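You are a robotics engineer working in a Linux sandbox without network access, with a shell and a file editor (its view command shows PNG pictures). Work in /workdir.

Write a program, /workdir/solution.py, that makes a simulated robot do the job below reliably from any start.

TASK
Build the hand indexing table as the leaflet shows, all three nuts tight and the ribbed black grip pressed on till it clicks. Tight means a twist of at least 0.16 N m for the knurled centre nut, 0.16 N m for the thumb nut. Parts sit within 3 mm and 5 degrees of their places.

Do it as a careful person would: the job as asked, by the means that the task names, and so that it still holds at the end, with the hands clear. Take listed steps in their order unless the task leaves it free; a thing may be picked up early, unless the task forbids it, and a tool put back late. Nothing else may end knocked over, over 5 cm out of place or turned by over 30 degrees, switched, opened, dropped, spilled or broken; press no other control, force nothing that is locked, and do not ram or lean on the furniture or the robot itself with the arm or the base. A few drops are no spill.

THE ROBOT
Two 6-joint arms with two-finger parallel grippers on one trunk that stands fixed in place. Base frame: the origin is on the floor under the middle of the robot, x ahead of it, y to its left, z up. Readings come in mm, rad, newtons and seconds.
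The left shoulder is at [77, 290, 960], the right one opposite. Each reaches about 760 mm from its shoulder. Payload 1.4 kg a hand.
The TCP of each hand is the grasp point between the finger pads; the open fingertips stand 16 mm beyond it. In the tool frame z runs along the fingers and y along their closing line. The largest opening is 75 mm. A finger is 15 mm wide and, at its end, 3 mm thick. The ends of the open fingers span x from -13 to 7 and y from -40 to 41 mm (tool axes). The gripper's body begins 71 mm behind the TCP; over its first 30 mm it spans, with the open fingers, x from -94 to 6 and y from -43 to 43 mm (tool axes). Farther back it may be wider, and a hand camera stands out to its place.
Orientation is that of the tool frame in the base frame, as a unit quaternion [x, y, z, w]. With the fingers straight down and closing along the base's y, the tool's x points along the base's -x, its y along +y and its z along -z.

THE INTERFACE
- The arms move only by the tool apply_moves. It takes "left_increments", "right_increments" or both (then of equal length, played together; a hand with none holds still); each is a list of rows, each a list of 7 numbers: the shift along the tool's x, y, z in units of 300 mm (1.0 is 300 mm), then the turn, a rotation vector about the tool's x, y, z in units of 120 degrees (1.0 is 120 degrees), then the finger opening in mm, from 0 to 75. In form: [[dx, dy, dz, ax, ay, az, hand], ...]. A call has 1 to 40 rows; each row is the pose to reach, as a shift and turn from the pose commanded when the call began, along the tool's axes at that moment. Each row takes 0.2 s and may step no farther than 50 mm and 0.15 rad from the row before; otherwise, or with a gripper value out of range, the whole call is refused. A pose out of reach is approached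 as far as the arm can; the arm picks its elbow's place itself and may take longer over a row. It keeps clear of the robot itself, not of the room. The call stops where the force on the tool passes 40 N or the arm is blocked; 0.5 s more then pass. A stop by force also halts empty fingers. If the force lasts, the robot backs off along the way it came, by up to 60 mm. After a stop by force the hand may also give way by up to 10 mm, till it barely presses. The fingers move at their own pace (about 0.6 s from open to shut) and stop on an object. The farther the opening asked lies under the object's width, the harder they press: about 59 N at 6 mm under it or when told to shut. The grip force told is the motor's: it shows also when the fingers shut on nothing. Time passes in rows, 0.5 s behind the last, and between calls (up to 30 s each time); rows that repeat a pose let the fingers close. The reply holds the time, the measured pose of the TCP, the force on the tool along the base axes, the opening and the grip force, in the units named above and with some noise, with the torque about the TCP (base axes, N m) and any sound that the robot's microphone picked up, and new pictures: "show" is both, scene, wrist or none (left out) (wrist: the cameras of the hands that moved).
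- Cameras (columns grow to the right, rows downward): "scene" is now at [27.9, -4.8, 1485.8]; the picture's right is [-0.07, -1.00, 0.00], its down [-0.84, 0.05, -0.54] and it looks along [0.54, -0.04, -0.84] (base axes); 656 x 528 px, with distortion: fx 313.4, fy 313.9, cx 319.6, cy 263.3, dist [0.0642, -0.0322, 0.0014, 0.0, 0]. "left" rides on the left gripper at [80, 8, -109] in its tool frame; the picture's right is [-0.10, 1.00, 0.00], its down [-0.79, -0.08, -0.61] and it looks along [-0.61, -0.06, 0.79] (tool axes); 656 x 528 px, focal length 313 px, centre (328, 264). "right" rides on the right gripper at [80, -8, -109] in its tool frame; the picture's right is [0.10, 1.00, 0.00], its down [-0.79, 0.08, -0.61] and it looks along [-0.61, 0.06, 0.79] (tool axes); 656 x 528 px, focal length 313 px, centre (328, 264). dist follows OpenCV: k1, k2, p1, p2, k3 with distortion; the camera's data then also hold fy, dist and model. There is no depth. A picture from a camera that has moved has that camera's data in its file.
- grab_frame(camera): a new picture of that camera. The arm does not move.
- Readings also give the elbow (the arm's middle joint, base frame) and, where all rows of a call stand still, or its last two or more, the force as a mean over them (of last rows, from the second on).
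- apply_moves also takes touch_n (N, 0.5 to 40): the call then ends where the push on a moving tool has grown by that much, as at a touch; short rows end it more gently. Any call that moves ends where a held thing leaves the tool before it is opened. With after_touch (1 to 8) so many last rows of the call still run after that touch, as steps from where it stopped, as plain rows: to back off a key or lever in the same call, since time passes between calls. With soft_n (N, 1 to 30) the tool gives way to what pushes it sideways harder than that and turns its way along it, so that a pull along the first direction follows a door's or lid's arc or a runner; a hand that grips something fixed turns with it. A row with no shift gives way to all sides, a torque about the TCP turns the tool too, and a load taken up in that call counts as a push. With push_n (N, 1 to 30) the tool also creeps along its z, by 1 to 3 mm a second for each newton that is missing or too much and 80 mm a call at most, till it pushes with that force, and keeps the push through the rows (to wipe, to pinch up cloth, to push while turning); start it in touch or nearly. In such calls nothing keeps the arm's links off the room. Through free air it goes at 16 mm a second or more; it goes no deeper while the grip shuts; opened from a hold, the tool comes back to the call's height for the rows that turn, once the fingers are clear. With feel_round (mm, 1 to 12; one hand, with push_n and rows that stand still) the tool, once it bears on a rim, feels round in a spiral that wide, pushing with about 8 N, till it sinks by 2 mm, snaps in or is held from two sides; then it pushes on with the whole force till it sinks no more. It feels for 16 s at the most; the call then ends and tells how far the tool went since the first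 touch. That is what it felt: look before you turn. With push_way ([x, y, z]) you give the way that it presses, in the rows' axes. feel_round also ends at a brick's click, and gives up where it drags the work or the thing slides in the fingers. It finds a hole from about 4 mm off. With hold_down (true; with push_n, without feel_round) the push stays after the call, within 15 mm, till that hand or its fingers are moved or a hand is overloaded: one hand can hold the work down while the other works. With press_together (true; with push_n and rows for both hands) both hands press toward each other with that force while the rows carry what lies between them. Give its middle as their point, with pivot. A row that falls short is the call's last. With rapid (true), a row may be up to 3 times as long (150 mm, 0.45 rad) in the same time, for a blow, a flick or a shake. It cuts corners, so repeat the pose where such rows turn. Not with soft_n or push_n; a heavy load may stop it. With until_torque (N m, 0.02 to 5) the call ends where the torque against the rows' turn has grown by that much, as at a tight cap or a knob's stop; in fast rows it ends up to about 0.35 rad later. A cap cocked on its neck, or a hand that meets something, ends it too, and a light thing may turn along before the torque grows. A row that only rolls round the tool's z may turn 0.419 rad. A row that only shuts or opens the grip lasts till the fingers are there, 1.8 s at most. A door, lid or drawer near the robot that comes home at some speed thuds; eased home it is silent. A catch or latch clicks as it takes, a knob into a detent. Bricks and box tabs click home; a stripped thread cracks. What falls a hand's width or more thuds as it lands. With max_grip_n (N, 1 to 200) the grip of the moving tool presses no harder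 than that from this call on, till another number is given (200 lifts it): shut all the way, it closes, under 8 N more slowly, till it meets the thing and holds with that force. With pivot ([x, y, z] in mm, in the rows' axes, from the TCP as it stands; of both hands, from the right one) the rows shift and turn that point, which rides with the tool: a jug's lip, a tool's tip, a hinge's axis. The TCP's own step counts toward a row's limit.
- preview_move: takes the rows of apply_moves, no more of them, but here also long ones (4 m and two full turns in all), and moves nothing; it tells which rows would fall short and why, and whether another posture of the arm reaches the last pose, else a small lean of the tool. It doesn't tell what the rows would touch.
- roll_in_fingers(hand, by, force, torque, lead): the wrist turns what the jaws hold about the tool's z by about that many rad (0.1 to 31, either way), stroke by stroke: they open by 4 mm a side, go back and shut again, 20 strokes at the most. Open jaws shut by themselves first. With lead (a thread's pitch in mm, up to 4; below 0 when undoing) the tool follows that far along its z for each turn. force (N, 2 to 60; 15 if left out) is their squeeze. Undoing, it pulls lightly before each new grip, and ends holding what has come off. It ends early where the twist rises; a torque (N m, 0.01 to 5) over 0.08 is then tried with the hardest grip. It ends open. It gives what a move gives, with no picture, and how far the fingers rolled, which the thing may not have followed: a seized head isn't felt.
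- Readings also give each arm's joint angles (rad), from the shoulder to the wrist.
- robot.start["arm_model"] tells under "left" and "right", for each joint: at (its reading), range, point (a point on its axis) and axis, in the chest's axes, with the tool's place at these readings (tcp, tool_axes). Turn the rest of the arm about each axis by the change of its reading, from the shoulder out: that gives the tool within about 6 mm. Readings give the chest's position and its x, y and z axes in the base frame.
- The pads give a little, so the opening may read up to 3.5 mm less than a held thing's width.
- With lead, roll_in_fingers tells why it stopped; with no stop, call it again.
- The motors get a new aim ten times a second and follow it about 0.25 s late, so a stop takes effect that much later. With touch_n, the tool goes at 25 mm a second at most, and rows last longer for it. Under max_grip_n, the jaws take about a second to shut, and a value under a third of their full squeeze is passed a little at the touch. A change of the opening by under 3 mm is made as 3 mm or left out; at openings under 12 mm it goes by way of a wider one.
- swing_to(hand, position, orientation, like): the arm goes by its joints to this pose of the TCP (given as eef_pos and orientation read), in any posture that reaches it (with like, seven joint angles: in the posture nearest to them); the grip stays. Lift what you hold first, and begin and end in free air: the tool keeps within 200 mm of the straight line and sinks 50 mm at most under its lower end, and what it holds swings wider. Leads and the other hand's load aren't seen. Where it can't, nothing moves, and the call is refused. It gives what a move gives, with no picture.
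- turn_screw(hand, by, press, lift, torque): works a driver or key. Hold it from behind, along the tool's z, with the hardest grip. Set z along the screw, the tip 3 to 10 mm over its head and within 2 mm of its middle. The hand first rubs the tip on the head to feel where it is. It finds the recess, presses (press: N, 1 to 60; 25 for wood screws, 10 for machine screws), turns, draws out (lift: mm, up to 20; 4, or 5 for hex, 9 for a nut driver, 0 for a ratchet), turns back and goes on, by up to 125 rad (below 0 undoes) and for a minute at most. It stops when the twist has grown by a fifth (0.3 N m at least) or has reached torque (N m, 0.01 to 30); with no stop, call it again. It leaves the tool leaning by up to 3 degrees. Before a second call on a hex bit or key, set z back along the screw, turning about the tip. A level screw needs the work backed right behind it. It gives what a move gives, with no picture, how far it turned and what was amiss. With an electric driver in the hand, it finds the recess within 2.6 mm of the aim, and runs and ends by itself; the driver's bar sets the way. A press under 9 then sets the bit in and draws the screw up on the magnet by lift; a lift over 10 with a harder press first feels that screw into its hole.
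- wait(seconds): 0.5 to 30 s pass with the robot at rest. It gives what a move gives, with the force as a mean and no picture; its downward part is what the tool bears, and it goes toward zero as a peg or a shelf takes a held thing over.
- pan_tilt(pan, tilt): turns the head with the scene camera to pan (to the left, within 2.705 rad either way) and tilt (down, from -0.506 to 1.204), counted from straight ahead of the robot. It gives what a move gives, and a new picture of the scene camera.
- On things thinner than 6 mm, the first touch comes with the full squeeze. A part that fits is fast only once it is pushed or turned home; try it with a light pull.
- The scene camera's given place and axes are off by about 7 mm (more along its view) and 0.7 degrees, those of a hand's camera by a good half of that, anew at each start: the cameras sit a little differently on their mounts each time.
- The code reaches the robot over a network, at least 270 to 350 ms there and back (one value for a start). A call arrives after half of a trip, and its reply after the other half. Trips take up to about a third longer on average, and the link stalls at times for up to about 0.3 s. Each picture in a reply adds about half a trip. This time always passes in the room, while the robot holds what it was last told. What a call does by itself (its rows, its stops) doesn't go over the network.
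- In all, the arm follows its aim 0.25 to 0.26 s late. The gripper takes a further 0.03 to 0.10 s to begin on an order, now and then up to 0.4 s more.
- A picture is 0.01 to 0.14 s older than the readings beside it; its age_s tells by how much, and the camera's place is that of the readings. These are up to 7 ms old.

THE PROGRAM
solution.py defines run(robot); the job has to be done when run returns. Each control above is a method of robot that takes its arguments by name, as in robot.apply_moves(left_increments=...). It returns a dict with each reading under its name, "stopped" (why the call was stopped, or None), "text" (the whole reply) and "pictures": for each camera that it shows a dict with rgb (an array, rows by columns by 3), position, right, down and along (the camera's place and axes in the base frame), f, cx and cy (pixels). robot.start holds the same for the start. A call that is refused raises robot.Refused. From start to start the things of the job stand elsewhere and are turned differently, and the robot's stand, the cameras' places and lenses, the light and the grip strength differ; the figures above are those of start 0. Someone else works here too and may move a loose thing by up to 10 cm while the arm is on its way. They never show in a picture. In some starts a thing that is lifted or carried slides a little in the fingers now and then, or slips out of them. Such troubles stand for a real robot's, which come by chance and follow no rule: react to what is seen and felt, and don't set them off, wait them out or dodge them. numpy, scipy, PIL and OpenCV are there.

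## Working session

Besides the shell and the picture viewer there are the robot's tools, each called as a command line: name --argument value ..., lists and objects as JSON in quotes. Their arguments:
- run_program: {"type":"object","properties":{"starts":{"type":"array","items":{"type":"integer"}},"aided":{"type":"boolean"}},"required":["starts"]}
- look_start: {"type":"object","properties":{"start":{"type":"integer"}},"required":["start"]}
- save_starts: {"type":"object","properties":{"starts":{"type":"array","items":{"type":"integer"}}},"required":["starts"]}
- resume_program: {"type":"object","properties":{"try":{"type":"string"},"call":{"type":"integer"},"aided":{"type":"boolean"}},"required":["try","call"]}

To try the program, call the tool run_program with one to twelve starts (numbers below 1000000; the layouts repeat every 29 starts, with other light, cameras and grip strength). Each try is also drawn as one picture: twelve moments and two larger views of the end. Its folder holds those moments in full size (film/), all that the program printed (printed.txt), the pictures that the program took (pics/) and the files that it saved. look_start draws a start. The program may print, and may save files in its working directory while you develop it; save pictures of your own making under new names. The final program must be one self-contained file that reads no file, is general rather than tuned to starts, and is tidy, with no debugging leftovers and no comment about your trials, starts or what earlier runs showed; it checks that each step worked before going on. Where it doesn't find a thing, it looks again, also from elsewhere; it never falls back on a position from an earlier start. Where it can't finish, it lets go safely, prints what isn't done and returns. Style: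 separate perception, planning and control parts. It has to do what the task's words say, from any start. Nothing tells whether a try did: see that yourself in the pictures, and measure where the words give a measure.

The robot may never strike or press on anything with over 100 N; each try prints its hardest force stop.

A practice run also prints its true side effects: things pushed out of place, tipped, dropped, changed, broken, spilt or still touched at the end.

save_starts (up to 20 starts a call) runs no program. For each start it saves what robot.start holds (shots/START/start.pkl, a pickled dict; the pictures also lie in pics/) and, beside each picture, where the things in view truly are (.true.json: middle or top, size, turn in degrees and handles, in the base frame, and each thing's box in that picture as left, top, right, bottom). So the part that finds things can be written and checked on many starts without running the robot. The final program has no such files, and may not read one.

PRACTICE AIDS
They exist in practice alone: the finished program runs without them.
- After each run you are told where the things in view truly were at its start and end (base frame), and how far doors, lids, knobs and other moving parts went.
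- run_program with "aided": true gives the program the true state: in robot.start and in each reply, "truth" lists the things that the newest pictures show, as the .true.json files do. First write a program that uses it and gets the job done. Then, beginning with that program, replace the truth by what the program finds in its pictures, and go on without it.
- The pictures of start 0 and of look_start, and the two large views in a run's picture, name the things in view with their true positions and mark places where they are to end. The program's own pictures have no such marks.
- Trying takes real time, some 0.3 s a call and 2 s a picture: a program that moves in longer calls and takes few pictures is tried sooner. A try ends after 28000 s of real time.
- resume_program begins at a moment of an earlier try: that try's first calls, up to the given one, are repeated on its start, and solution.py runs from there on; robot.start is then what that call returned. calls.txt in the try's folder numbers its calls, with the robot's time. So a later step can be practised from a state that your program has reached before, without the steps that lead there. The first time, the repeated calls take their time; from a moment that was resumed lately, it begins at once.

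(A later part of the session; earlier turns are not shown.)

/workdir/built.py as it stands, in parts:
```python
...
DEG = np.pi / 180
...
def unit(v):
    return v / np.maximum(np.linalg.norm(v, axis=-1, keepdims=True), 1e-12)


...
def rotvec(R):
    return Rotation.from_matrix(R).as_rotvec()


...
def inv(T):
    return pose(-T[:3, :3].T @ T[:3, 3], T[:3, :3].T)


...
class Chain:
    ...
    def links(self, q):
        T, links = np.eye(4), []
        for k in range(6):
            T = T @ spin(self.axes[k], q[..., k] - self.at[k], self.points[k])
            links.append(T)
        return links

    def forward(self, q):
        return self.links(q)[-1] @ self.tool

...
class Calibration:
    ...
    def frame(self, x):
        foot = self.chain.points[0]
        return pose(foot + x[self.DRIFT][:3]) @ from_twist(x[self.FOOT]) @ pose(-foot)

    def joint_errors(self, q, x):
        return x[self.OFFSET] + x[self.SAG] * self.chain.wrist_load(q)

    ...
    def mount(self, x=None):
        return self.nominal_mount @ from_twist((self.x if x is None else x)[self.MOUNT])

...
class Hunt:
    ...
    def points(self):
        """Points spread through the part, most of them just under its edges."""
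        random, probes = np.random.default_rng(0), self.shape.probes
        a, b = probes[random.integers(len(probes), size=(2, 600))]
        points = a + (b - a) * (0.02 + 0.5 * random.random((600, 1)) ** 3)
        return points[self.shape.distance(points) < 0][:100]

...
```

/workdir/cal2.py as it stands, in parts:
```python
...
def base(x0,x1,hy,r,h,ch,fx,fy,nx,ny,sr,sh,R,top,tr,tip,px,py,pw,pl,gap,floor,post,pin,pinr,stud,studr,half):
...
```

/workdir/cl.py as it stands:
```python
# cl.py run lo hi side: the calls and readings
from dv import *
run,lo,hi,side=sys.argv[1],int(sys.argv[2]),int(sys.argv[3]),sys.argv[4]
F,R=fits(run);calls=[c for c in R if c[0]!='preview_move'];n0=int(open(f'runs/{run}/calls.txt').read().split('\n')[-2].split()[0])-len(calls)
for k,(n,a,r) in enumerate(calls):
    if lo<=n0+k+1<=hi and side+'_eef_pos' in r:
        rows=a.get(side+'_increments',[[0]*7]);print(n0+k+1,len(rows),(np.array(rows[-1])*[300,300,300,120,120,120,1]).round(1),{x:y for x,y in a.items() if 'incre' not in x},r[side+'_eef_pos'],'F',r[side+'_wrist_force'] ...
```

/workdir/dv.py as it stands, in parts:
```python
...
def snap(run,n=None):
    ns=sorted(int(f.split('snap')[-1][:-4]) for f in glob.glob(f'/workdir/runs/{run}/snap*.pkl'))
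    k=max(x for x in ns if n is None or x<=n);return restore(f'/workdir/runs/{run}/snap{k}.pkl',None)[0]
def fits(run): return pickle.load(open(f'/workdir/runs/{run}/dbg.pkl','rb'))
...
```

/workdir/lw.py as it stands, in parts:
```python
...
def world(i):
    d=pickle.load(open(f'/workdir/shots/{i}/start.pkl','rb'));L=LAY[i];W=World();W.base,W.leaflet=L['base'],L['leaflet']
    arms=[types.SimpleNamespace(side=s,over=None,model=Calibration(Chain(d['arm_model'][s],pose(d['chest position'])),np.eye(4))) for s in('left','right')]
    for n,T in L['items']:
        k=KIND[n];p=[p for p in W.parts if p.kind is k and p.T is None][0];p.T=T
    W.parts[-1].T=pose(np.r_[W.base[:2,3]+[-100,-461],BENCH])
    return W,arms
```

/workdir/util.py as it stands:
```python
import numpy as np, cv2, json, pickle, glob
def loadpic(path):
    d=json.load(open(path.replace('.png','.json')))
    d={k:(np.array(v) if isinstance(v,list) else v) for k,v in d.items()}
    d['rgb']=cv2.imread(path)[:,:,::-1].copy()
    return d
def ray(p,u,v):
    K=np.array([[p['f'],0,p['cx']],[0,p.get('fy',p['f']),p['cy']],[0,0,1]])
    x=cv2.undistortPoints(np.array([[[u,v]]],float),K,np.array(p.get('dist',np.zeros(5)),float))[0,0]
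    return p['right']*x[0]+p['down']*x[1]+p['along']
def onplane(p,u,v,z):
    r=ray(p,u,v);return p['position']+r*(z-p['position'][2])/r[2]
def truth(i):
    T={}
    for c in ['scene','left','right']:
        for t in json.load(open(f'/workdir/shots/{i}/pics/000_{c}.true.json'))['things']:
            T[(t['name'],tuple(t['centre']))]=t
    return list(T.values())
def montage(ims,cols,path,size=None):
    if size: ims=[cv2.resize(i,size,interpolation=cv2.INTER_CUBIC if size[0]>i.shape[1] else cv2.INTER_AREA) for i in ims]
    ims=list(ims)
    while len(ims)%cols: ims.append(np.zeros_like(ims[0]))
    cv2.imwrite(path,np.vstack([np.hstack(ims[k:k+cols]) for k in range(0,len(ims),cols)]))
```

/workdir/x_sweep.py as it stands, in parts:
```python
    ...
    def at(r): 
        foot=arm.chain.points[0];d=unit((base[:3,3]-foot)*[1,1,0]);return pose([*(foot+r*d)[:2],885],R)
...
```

run_program --starts '[169]'

```text
start 169: the program ran to its end; ended at 160 s after 79 calls; force stops 0; side effects: none; picture: runs/047_start169/film.png
truly, at the start (base frame, mm): thrust bearing middle [480.0, 239.0, 748.0], turned -41.0 degrees; worm wheel middle [316.0, 364.0, 755.0], turned -29.0 degrees; slotted face plate middle [362.0, 96.0, 753.0], turned 139.0 degrees; worm shaft middle [548.0, -59.0, 760.0], turned -2.0 degrees; half shell middle [511.0, -191.0, 748.0], turned 27.0 degrees; saddle clamp middle [624.0, 8.0, 748.0], turned -173.0 degrees; half shell middle [607.0, 149.0, 748.0], turned -67.0 degrees; saddle clamp middle [487.0, -67.0, 748.0], turned 30.0 degrees; thumb nut middle [288.0, -37.0, 747.0], turned 170.0 degrees; thumb nut middle [312.0, -148.0, 747.0], turned -133.0 degrees; knurled centre nut middle [409.0, 316.0, 747.0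], turned 155.0 degrees; ribbed hand grip middle [383.0, -42.0, 764.0], turned -126.0 degrees; brown sample mailer left front ear middle [315.0, -513.0, 741.0], turned to -0.0 degrees (shut 90.0, open 0.0); brown sample mailer left inner wall middle [400.0, -437.0, 741.0], turned to 0.0 degrees (shut 90.0, open 0.0); brown sample mailer left wall top middle [400.0, -470.0, 741.0], turned to 0.0 degrees (shut 90.0, open 0.0); sample gear middle [405.0, -338.0, 749.0], turned -90.0 degrees
truly, at the end (base frame, mm): thrust bearing middle [480.0, 239.0, 748.0], turned -41.0 degrees; worm wheel middle [316.0, 364.0, 755.0], turned -29.0 degrees; slotted face plate middle [362.0, 96.0, 753.0], turned 139.0 degrees; worm shaft middle [548.0, -59.0, 760.0], turned -2.0 degrees; half shell middle [511.0, -191.0, 748.0], turned 27.0 degrees; saddle clamp middle [624.0, 8.0, 748.0], turned -173.0 degrees; half shell middle [607.0, 149.0, 748.0], turned -67.0 degrees; saddle clamp middle [487.0, -67.0, 748.0], turned 30.0 degrees; thumb nut middle [288.0, -37.0, 747.0], turned 170.0 degrees; thumb nut middle [312.0, -148.0, 747.0], turned -133.0 degrees; knurled centre nut middle [409.0, 316.0, 747.0], turned 155.0 degrees; ribbed hand grip middle [383.0, -42.0, 764.0], turned -126.0 degrees; brown sample mailer left front ear middle [315.0, -513.0, 741.0], turned to -0.0 degrees (shut 90.0, open 0.0); brown sample mailer left inner wall middle [400.0, -437.0, 741.0], turned to 0.0 degrees (shut 90.0, open 0.0); brown sample mailer left wall top middle [400.0, -470.0, 741.0], turned to 0.0 degrees (shut 90.0, open 0.0); sample gear middle [405.0, -338.0, 749.0], turned -90.0 degrees
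truly, parts that move: brown sample mailer left front ear turns from 90 (shut) to 0 (open) degrees: -0 at the start, -0 to -0 on the way, -0 at the end; brown sample mailer left inner wall turns from 90 (shut) to 0 (open) degrees: 0 at the start, 0 to 0 on the way, 0 at the end; brown sample mailer left wall top turns from 90 (shut) to 0 (open) degrees: 0 at the start, 0 to 0 on the way, 0 at the end
0.54 rad -3.6 tan 0.4 z -0.8 [-0.3 -0.1 -0.1] [0.1, 0.2, 0.3] [0.0, 0.0, 960.0] [235.2, -126.9, 1096.1]
30 [44.7 61.3 30.  66.2 87.9  2.7] [44.7 61.2 30.1 66.1 87.9  2.7] sup 0.54 rad -8.4 tan 1.2 z -2.1 [-0.2 -0.1 -0. ] [-2.3, -1.3, -0.4] [0.0, 0.0, 960.0] [239.0, -123.2, 1086.9]
25 [44.8 63.6 33.  67.7 88.   2.7] [44.7 63.8 32.6 67.8 87.9  2.8] sup 0.52 rad -9.6 tan 1.2 z -3.4 [-0.1 -0.  -0. ] [-12.6, -13.1, -6.0] [0.0, 0.0, 960.0] [242.0, -119.0, 1076.9]
the right arm stopped: stopped in row 4 (right hand): the arm was blocked; the commanded pose is now the measured one
20 [44.8 68.2 32.9 67.2 87.6  2.8] [44.7 66.8 32.6 66.1 87.6  2.8] sup 0.54 rad -6.5 tan 1.1 z -1.2 [ 0.3 -0.7  0. ] [2.1, 3.2, 1.1] [0.0, 0.0, 960.0] [246.9, -115.1, 1063.8]
17 [44.6 65.  31.7 65.4 88.1  2.7] [44.6 65.1 31.1 65.5 88.1  2.7] sup 0.53 rad -7.6 tan 1.8 z -1.8 [-0.2 -0.1  0.1] [2.1, 3.0, 0.0] [0.0, 0.0, 960.0] [245.1, -118.0, 1071.0]
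20 [44.7 66.4 29.3 66.7 88.   2.9] [44.7 66.4 28.7 66.8 88.   2.9] sup 0.51 rad -10.7 tan 1.1 z -2.6 [-0.2 -0.1 -0. ] [2.1, 2.3, 0.8] [0.0, 0.0, 960.0] [246.1, -116.1, 1066.0]
25 [44.8 62.7 34.5 63.7 88.   2.7] [44.7 62.8 34.3 63.8 88.   2.7] sup 0.51 rad -5.0 tan 0.4 z -0.6 [-0.2 -0.2 -0. ] [-1.1, -1.1, -0.3] [0.0, 0.0, 960.0] [241.1, -121.2, 1080.7]
30 [44.7 61.3 37.1 62.4 87.9  2.9] [44.6 61.4 36.9 62.5 87.8  2.9] sup 0.52 rad -3.3 tan 1.2 z 0.1 [-0.2 -0.1  0.1] [-1.1, -0.4, -0.1] [0.0, 0.0, 960.0] [239.0, -123.0, 1086.0]
35 [44.6 59.2 40.9 60.7 88.   2.8] [44.6 59.3 40.7 60.8 88.   2.8] sup 0.53 rad -1.5 tan 0.8 z 0.1 [-0.2 -0.1  0. ] [0.7, -0.5, -0.5] [0.0, 0.0, 960.0] [236.0, -126.0, 1094.9]
40 [44.7 57.5 44.3 59.3 88.   2.8] [44.6 57.6 44.2 59.4 88.   2.8] sup 0.52 rad -0.5 tan 0.8 z 0.6 [-0.2 -0.2  0. ] [0.5, 0.1, -0.4] [0.0, 0.0, 960.0] [233.0, -128.9, 1101.9]
45 [44.8 54.4 49.3 57.1 88.   2.8] [44.8 54.4 49.3 57.  88.   2.9] sup 0.52 rad 0.5 tan -0.2 z 1.0 [-0.1 -0.2 -0. ] [-0.8, -1.7, -0.4] [0.0, 0.0, 960.0] [227.2, -135.1, 1114.1]
55 [45.  50.3 58.3 53.  88.1  3. ] [45.  50.3 58.2 53.  88.1  3. ] sup 0.53 rad 1.1 tan -0.8 z 0.3 [-0.2 -0.1 -0.1] [0.5, 1.4, 0.1] [0.0, 0.0, 960.0] [218.0, -142.1, 1127.8]
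70 [45.  43.8 68.5 48.7 88.   3.1] [45.  43.8 68.5 48.7 88.   3.1] sup 0.53 rad 2.0 tan -0.3 z 1.2 [-0.1 -0.2 -0. ] [-0.4, -1.5, -0.1] [0.0, 0.0, 960.0] [203.0, -157.1, 1151.2]
Not fitted: thrust bearing, worm wheel, half shell, half shell, worm shaft, saddle clamp, saddle clamp, thumb nut, thumb nut, hand grip, face plate, centre nut
```

```bash
cd /workdir && cat runs/047_start169/printed.txt | cut -c1-200 | head -9; python3 cl.py 047_start169 36 79 right | cut -c1-200; ls runs/047_start169/pics | grep png | tr '\n' ' '
```

```text
70 [45.  41.8 65.7 50.1 88.1  2.8] [44.9 41.8 65.6 50.1 88.   2.8] sup 0.54 rad 2.4 tan -0.8 z 1.2 [-0.1 -0.1 -0.1] [-0.3, 0.0, -0.1] [0.0, 0.0, 960.0] [199.1, -160.9, 1157.0]
55 [44.8 48.7 54.3 54.9 88.   2.7] [44.8 48.7 54.4 54.9 88.   2.7] sup 0.53 rad 1.3 tan -0.1 z 0.4 [-0.1 -0.  -0. ] [-0.3, 0.5, 0.2] [0.0, 0.0, 960.0] [214.9, -146.0, 1134.0]
45 [44.8 53.7 44.7 59.2 88.   2.8] [44.8 53.7 44.7 59.2 88.   2.8] sup 0.54 rad -0.1 tan -0.1 z 0.2 [-0.2 -0.1 -0. ] [0.8, 0.7, -0.1] [0.0, 0.0, 960.0] [224.9, -136.2, 1116.1]
40 [44.8 56.1 40.  61.4 87.9  2.7] [44.8 56.1 40.1 61.3 88.   2.8] sup 0.54 rad -1.4 tan 0.2 z -0.1 [-0.1 -0.1 -0.1] [-1.1, -0.4, -0.1] [0.0, 0.0, 960.0] [229.9, -131.9, 1107.0]
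35 [44.8 58.7 35.3 63.6 88.   2.7] [44.8 58.9 34.9 63.8 88.   2.8] sup 0.54 rad -3.6 tan 0.4 z -0.8 [-0.3 -0.1 -0.1] [0.1, 0.2, 0.3] [0.0, 0.0, 960.0] [235.2, -126.9, 1096.1]
30 [44.7 61.3 30.  66.2 87.9  2.7] [44.7 61.2 30.1 66.1 87.9  2.7] sup 0.54 rad -8.4 tan 1.2 z -2.1 [-0.2 -0.1 -0. ] [-2.3, -1.3, -0.4] [0.0, 0.0, 960.0] [239.0, -123.2, 1086.9]
25 [44.8 63.6 33.  67.7 88.   2.7] [44.7 63.8 32.6 67.8 87.9  2.8] sup 0.52 rad -9.6 tan 1.2 z -3.4 [-0.1 -0.  -0. ] [-12.6, -13.1, -6.0] [0.0, 0.0, 960.0] [242.0, -119.0, 1076.9]
the right arm stopped: stopped in row 4 (right hand): the arm was blocked; the commanded pose is now the measured one
20 [44.8 68.2 32.9 67.2 87.6  2.8] [44.7 66.8 32.6 66.1 87.6  2.8] sup 0.54 rad -6.5 tan 1.1 z -1.2 [ 0.3 -0.7  0. ] [2.1, 3.2, 1.1] [0.0, 0.0, 960.0] [246.9, -115.1, 1063.8]
36 3 [-0.8 -0.8 -1.8  0.1 -0.3 -0.2 75. ] {} [434.0, 82.6, 901.2] F [0.8, 0.7, -0.1] [0.0, 0.01, -0.02] w 75.0 0.0 
38 3 [-4.7  0.   4.   0.   0.3  0.  75. ] {} [437.2, 85.8, 899.0] F [-1.9, -2.2, -0.3] [0.01, -0.02, -0.04] w 75.0 0.0 
39 3 [-0.8 -0.  -1.9 -0.  -0.3 -0.  75. ] {} [437.9, 86.1, 901.8] F [-1.1, -0.4, -0.1] [-0.01, -0.02, 0.01] w 75.0 0.1 
41 3 [-3.6  0.6  3.6  0.1  0.3  0.  75. ] {} [441.3, 89.4, 900.6] F [-2.9, -3.1, -1.1] [0.04, -0.01, -0.01] w 75.0 0.0 
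42 3 [-1.  -0.6 -1.9 -0.1 -0.3 -0.  75. ] {} [441.5, 89.7, 900.9] F [0.1, 0.2, 0.3] [0.0, 0.0, 0.0] w 75.0 0.1 
44 3 [-2.6  0.1  3.2  0.1  0.3  0.1 75. ] {} [445.9, 94.7, 904.3] F [-2.5, -2.9, -0.7] [0.03, -0.03, -0.02] w 75.0 0.0 
45 3 [-1.  -0.1 -1.9 -0.1 -0.3 -0.1 75. ] {} [444.7, 91.8, 902.5] F [-2.3, -1.3, -0.4] [0.03, 0.03, 0.03] w 75.0 0.1 
47 3 [-1.5  0.9  2.9  0.1  0.3  0.1 75. ] {} [443.3, 92.2, 892.9] F [-2.9, -3.3, -1.4] [0.02, 0.0, 0.01] w 75.0 0.2 
48 3 [-1.1 -0.9 -1.9 -0.1 -0.3 -0.1 75. ] {} [430.6, 78.6, 865.7] F [-12.6, -13.1, -6.0] [0.02, -0.02, 0.01] w 75.0 0.1 
50 4 [-0.5  0.4  2.5  0.   0.3  0.  75. ] {} [431.6, 80.6, 840.0] F [2.1, 3.2, 1.1] [0.02, 0.05, 0.0] w 75.0 0.0 stopped in row 4 (ri
52 5 [-38.6   4.  -59.1   0.2  -8.4  -0.5  75. ] {} [442.4, 88.9, 873.5] F [-16.6, -16.2, -7.2] [0.13, -0.12, -0.01] w 75.0 0.1 
53 3 [ 2.6 -0.2  5.  -0.2  0.6  0.2 75. ] {} [441.2, 86.9, 862.9] F [2.1, 3.0, 0.0] [0.0, 0.0, -0.01] w 75.0 0.0 
55 4 [ 1.5  1.9  1.8 -0.3  0.3  0.  75. ] {} [443.3, 90.5, 869.4] F [-3.3, -3.3, 0.0] [0.04, -0.02, -0.01] w 75.0 0.1 
56 3 [-1.3 -1.9 -1.9  0.3 -0.3 -0.  75. ] {} [441.0, 88.4, 861.4] F [2.1, 2.3, 0.8] [-0.01, 0.01, -0.02] w 75.0 0.1 
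58 4 [-0.9  1.3 -5.5 -0.1 -0.6 -0.4 75. ] {} [438.9, 87.4, 867.3] F [2.9, 1.7, 0.8] [-0.01, -0.01, 0.0] w 75.0 0.1 
59 3 [ 2.6 -1.3  4.9  0.1  0.6  0.4 75. ] {} [439.6, 87.5, 869.1] F [-1.1, -1.1, -0.3] [0.01, -0.03, -0.02] w 75.0 0.1 
61 4 [ 0.   1.7 -6.  -0.2 -0.5  0.2 75. ] {} [437.4, 86.0, 870.6] F [-2.2, -2.0, -1.0] [-0.01, 0.02, 0.0] w 75.0 0.0 
62 3 [ 2.7 -1.8  4.9  0.2  0.5 -0.2 75. ] {} [438.5, 85.8, 869.5] F [-1.1, -0.4, -0.1] [0.01, -0.03, 0.0] w 75.0 0.1 
64 4 [ 0.9  0.7 -6.2  0.1 -0.6 -0.4 75. ] {} [435.2, 82.3, 871.3] F [0.0, -1.9, -0.9] [0.01, -0.01, -0.02] w 75.0 0.2 
65 3 [ 2.8 -0.7  4.9 -0.1  0.6  0.4 75. ] {} [436.1, 82.3, 869.9] F [0.7, -0.5, -0.5] [0.01, 0.01, -0.02] w 75.0 0.0 
67 3 [ 1.8  1.6 -6.6 -0.1 -0.6 -0.1 75. ] {} [432.7, 79.0, 869.1] F [0.5, -0.3, -1.1] [0.03, 0.01, 0.0] w 75.0 0.1 
68 3 [ 2.8 -1.6  4.8  0.1  0.6  0.1 75. ] {} [432.2, 78.8, 869.2] F [0.5, 0.1, -0.4] [0.02, 0.0, 0.03] w 75.0 0.1 
70 4 [ 4.9  1.6 -3.9 -0.1 -0.3 -0.1 75. ] {} [425.3, 75.2, 869.7] F [1.7, 1.8, 1.2] [-0.01, 0.01, -0.02] w 75.0 0.1 
71 3 [ 0.7 -1.6  1.8  0.1  0.3  0.1 75. ] {} [426.5, 75.2, 872.5] F [-0.8, -1.7, -0.4] [0.02, 0.0, -0.03] w 75.0 0.1 
73 3 [13.4  0.9 -7.   0.1 -0.3 -0.  75. ] {} [414.4, 65.2, 867.0] F [0.8, 1.8, 0.8] [-0.05, -0.03, 0.01] w 75.0 0.1 
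74 3 [ 0.5 -1.   1.7 -0.1  0.3  0.  75. ] {} [414.4, 64.9, 865.6] F [0.5, 1.4, 0.1] [-0.01, -0.01, -0.02] w 75.0 0.0 
76 4 [18.8 -0.3 -9.  -0.2 -0.3 -0.1 75. ] {} [399.2, 49.7, 869.2] F [0.5, 0.7, 1.2] [-0.04, 0.02, -0.01] w 75.0 0.0 
77 3 [ 0.4  0.2  1.7  0.2  0.3  0.1 75. ] {} [400.4, 51.3, 871.9] F [-0.4, -1.5, -0.1] [-0.01, -0.02, 0.0] w 75.0 0.0 
79 21 [ 364.8 -256.9 -269.3   14.7   14.    43.5   75. ] {} [265.5, -435.5, 994.6] F [1.6, -0.9, 1.6] [0.01, 0.02, 0.0] w 75.0 0.0 
000_left.png 000_right.png 000_scene.png 003_scene.png 006_left.png 008_left.png 011_left.png 013_left.png 016_left.png 021_right.png 023_right.png 026_right.png 028_right.png 031_right.png 033_right.png 040_right.png 044_right.png 048_right.png 051_right.png 055_right.png 058_right.png 062_right.png 065_right.png 068_right.png 072_right.png 075_right.png 079_right.png 082_right.png 086_right.png 089_right.png 093_right.png 096_right.png 
```

```bash
cd /workdir && export OMP_NUM_THREADS=1 OPENBLAS_NUM_THREADS=1 && cat > t48.py <<'E'
from dv import *
from scipy.optimize import least_squares
L=258.
def go(run):
    try: F,R=fits(run);J=snap(run)
    except Exception as e: return
    for arm in J.hands.arms:
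        M=arm.model;s=arm.side;C=M.chain
        D=[f for f in F if f['what']=='see_base' and f['side']==s and f['support']>.36 and f['ok']]
        D=D[::max(1,len(D)//70)]+[f for f in D if f['q'][2]<42*DEG][:25]
        x0=M.x.copy();x0[6:]=0;x0[M.SAG]=np.array([0,0,0,.4,.9,0])*DEG;idx=[k for k in range(6,24) if M.sigma[k]]
        def full(u): x=x0.copy();x[idx]+=u[:len(idx)]*M.sigma[idx];return x
        Q=np.array([f['q'] for f in D]);A=np.array([J.world.base@inv(f['T'])@inv(M.mount()) for f in D])
        half=(Q[:,2]-C.at[2]+C.crook)/2
        def errs(u,m):
            x=full(u);dq=M.joint_errors(Q,x)
            if m==1: dq=dq+np.outer(u[-1]*10/(L*np.sin(half)),[0,.5,-1,.5,0,0])
            B=M.frame(x)@C.forward(Q+dq)
            if m==2:
                d=unit((C.links(Q)[3]@np.r_[C.points[3],1])[:,:3]-(C.links(Q)[1]@np.r_[C.points[1],1])[:,:3]);B[:,:3,3]-=d*(u[-1]*.1/np.sin(half)**2)[:,None]
            return np.c_[(A-B)[:,:3,3],rotvec(B[:,:3,:3].transpose(0,2,1)@A[:,:3,:3])/DEG]
        line=f'{run[4:]} {s[0]} n{len(D)} q3>={Q[:,2].min()/DEG:.0f}'
        for m in (0,1,2):
            r=min((least_squares(lambda u:np.r_[(errs(u,m)/[1,1,1,.2,.2,.2]).ravel(),u],np.r_[np.zeros(len(idx)),e0],loss='soft_l1') for e0 in ((-1,1) if m==1 else (0,))),key=lambda r:r.cost);x=full(r.x)
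            line+=f' | M{m} {r.cost:.0f}'+(f' e {r.x[-1]*10:.1f}' if m==1 else f' c {r.x[-1]*.1:.3f}' if m==2 else '')+(f' off {(x[7:10]/DEG).round(1)} foot {x[18:21].round(0)}' if m<2 else '')
        print(line,flush=True)
for run in sorted(glob.glob('runs/041_*')): go(run[5:])
E
time python3 t48.py
```

```text
start140 l n85 q3>=35 | M0 67 off [ 0.9 -0.   1.1] foot [27. 11. -0.] | M1 64 e -1.8 off [ 1.1 -0.3  1.1] foot [28. 11.  1.] | M2 64 c 0.057
start140 r n73 q3>=24 | M0 177 off [ 2.6 -1.9  7.3] foot [46.  7. -4.] | M1 123 e -8.2 off [ 2.5 -1.9  7. ] foot [52. 13. -2.] | M2 111 c 0.093
start144 l n61 q3>=31 | M0 57 off [ 1.  -0.9  4.7] foot [13. -7. -3.] | M1 49 e -3.8 off [ 1.2 -1.1  4.6] foot [15. -9. -0.] | M2 55 c 0.057
start144 r n105 q3>=36 | M0 95 off [ 1.6 -0.5  2.8] foot [  8. -11.  -2.] | M1 86 e -2.6 off [ 1.8 -0.8  2.9] foot [  9. -10.  -1.] | M2 85 c 0.102
start148 l n78 q3>=51 | M0 56 off [ 0.3 -0.6 -3.9] foot [-25.   0.   0.] | M1 41 e -4.5 off [ 0.7 -1.3 -3.7] foot [-23.  -1.   2.] | M2 42 c 0.353
start148 r n46 q3>=27 | M0 39 off [ 1.6 -0.3  0.3] foot [-8. -3.  1.] | M1 39 e 0.4 off [ 1.6 -0.2  0.3] foot [-8. -3.  1.] | M2 39 c -0.001
start149 l n107 q3>=22 | M0 75 off [ 1.1 -0.4 -0.4] foot [-10.  15.   2.] | M1 73 e -1.7 off [ 1.2 -0.4 -0.5] foot [-9. 14.  3.] | M2 75 c -0.000
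start149 r n45 q3>=37 | M0 55 off [ 2.  -0.9 -6.2] foot [-40.   5.   5.] | M1 48 e -4.2 off [ 2.2 -1.4 -6.1] foot [-38.   6.   6.] | M2 42 c 0.249
start150 l n135 q3>=42 | M0 87 off [ 0.7 -0.2  1. ] foot [ 7.  7. -0.] | M1 84 e -1.7 off [ 0.9 -0.5  1.1] foot [8. 6. 0.] | M2 86 c 0.084
start150 r n19 q3>=28 | M0 17 off [ 0.8 -0.1 -1.8] foot [6. 5. 4.] | M1 17 e 0.2 off [ 0.8 -0.  -1.8] foot [6. 5. 4.] | M2 17 c -0.000
start151 l n42 q3>=38 | M0 36 off [1.2 0.  1.5] foot [13.  3. -1.] | M1 32 e -3.1 off [ 1.4 -0.4  1.6] foot [15.  2.  1.] | M2 33 c 0.115
start151 r n15 q3>=41 | M0 14 off [ 1.5  0.  -0.5] foot [ 3. -0.  3.] | M1 14 e 0.3 off [ 1.5  0.  -0.5] foot [ 3. -1.  3.] | M2 14 c -0.014
start152 l n109 q3>=53 | M0 81 off [ 0.6 -0.3  0.1] foot [ 8. -0. -1.] | M1 70 e -3.5 off [ 1.  -1.   0.3] foot [ 9. -1.  0.] | M2 72 c 0.250
start152 r n38 q3>=29 | M0 37 off [ 1.6 -1.8 -2.7] foot [-15.  -3.   2.] | M1 37 e -0.1 off [ 1.6 -1.9 -2.7] foot [-15.  -3.   2.] | M2 32 c 0.057
start153 l n59 q3>=32 | M0 58 off [ 1.1 -0.1  1.9] foot [10.  8. -1.] | M1 55 e -2.6 off [ 1.2 -0.2  1.8] foot [12.  7.  1.] | M2 53 c 0.079
start153 r n106 q3>=16 | M0 81 off [ 1.  0. -1.] foot [-6.  2.  2.] | M1 81 e -0.2 off [ 1.  0. -1.] foot [-6.  2.  2.] | M2 80 c -0.001
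start154 l n90 q3>=29 | M0 73 off [ 1.  -0.7  0.1] foot [ 3. 14. -0.] | M1 68 e -2.4 off [ 1.1 -0.9  0.1] foot [ 4. 14.  1.] | M2 73 c 0.018
start154 r n52 q3>=27 | M0 50 off [ 1.3 -0.4 -2. ] foot [-11.   7.   3.] | M1 48 e -2.3 off [ 1.3 -0.6 -1.9] foot [-10.   8.   3.] | M2 49 c 0.020
start155 l n59 q3>=26 | M0 54 off [ 1.1 -0.7  2.7] foot [20.  0. -1.] | M1 43 e -5.4 off [ 1.2 -0.9  2.7] foot [24. -2.  1.] | M2 47 c 0.050
start155 r n74 q3>=27 | M0 92 off [ 2.9 -1.4  3.1] foot [21. -5.  1.] | M1 76 e -5.3 off [ 2.5 -1.4  3.1] foot [26. -3.  0.] | M2 75 c 0.079
start156 l n114 q3>=21 | M0 88 off [0.3 0.4 0.1] foot [-2.  4.  1.] | M1 80 e -1.9 off [0.5 0.1 0. ] foot [-1.  3.  2.] | M2 86 c 0.005
start156 r n55 q3>=29 | M0 40 off [ 1.5 -0.2  1.5] foot [8. 5. 3.] | M1 40 e 0.0 off [ 1.5 -0.2  1.5] foot [7. 5. 3.] | M2 39 c 0.020
start157 l n123 q3>=25 | M0 93 off [1.1 0.1 1.5] foot [5. 4. 0.] | M1 86 e -2.2 off [ 1.2 -0.2  1.5] foot [7. 3. 1.] | M2 91 c 0.023
start157 r n14 q3>=40 | M0 9 off [ 0.3  0.1 -2.4] foot [-9.  3.  3.] | M1 9 e -0.9 off [ 0.4 -0.  -2.4] foot [-8.  4.  3.] | M2 9 c 0.028
real	0m28.332s
user	0m27.666s
sys	0m0.168s
```

```bash
cd /workdir && ls && wc -l src/*.py && cat mk.sh final.sh && diff -rq src src_bak_2150
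```

```text
__pycache__
a.txt
b.txt
base.pkl
base2.pkl
built.py
cal1.py
cal2.py
cal3.py
cal4.py
cal5.py
cal6.py
cal7.py
cal8.py
cl.py
crop.py
dbg.py
dev.py
drags.txt
dv.py
e1.py
e2.py
ed.py
exp1.py
explib.py
final.sh
fitdev.py
fr.py
hand.pkl
hu.py
kin.py
lay29.pkl
layouts.pkl
leaf29.pkl
lf.py
lg.sh
like.pkl
lw.py
m.png
m1.png
m2.png
m3.png
mk.sh
mklay.py
mo.py
o0192_base.jpg
o0192_part.jpg
o0218_base.jpg
o0404_base.jpg
o0430_base.jpg
o0430_part.jpg
o0522_base.jpg
o0522_turn.jpg
pics
pq.py
pv.py
runs
seats.pkl
shots
shp.py
shp2.py
shp3.py
sim.py
solution.py
solution_040.py
solution_045.py
src
src_bak_0830
src_bak_0940
src_bak_1245
src_bak_1420
src_bak_1600
src_bak_1740
src_bak_1810
src_bak_2150
src_old
start0
t1.py
t10.py
t11.py
t12.py
t13.py
t14.py
t15.py
t16.py
t17.py
t18.py
t19.py
t2.py
t20.py
t21.py
t22.py
t23.py
t24.py
t25.py
t26.py
t27.py
t28.py
t3.py
t30.py
t31.py
t32.py
t33.py
t34.py
t35.out
t35.py
t36.py
t37.py
t38.py
t39.py
t4.py
t40.py
t41.py
t42.py
t43.py
t44.pkl
t44.py
t45.py
t46.py
t47.py
t48.py
t5.py
t6.py
t7.py
t8.py
t9.py
tr.sh
unused.py
util.py
v.py
x1.py
x2.py
x3.py
x4.py
x5.py
x6.py
x7.py
x8.py
x9.py
x_drop.py
x_lay.py
x_old.py
x_stop.py
x_sweep.py
zo.py
   204 src/a_geometry.py
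   156 src/b_models.py
   292 src/c_vision.py
   130 src/d_parts.py
   130 src/e_arm_model.py
   343 src/f_world.py
   142 src/fx_hunt.py
   443 src/g_planning.py
   178 src/h_control.py
   386 src/i_skills.py
   302 src/j_job.py
  2706 total
#!/bin/bash
# mk.sh [try snapshot]
cd /workdir; cat src/*.py dbg.py $X > solution.py
if [ -n "$1" ]; then echo "RESUME='/workdir/runs/$1/snap$2.pkl'" >> solution.py; else echo "RESUME=None" >> solution.py; fi
python3 -m py_compile solution.py && echo built
#!/bin/bash
# the program without development lines
cd /workdir; cat src/*.py | grep -v '^\s*log(\|^\s*snapshot(' > solution.py; python3 -m py_compile solution.py && echo clean built; awk 'length>120' solution.py | wc -l
```

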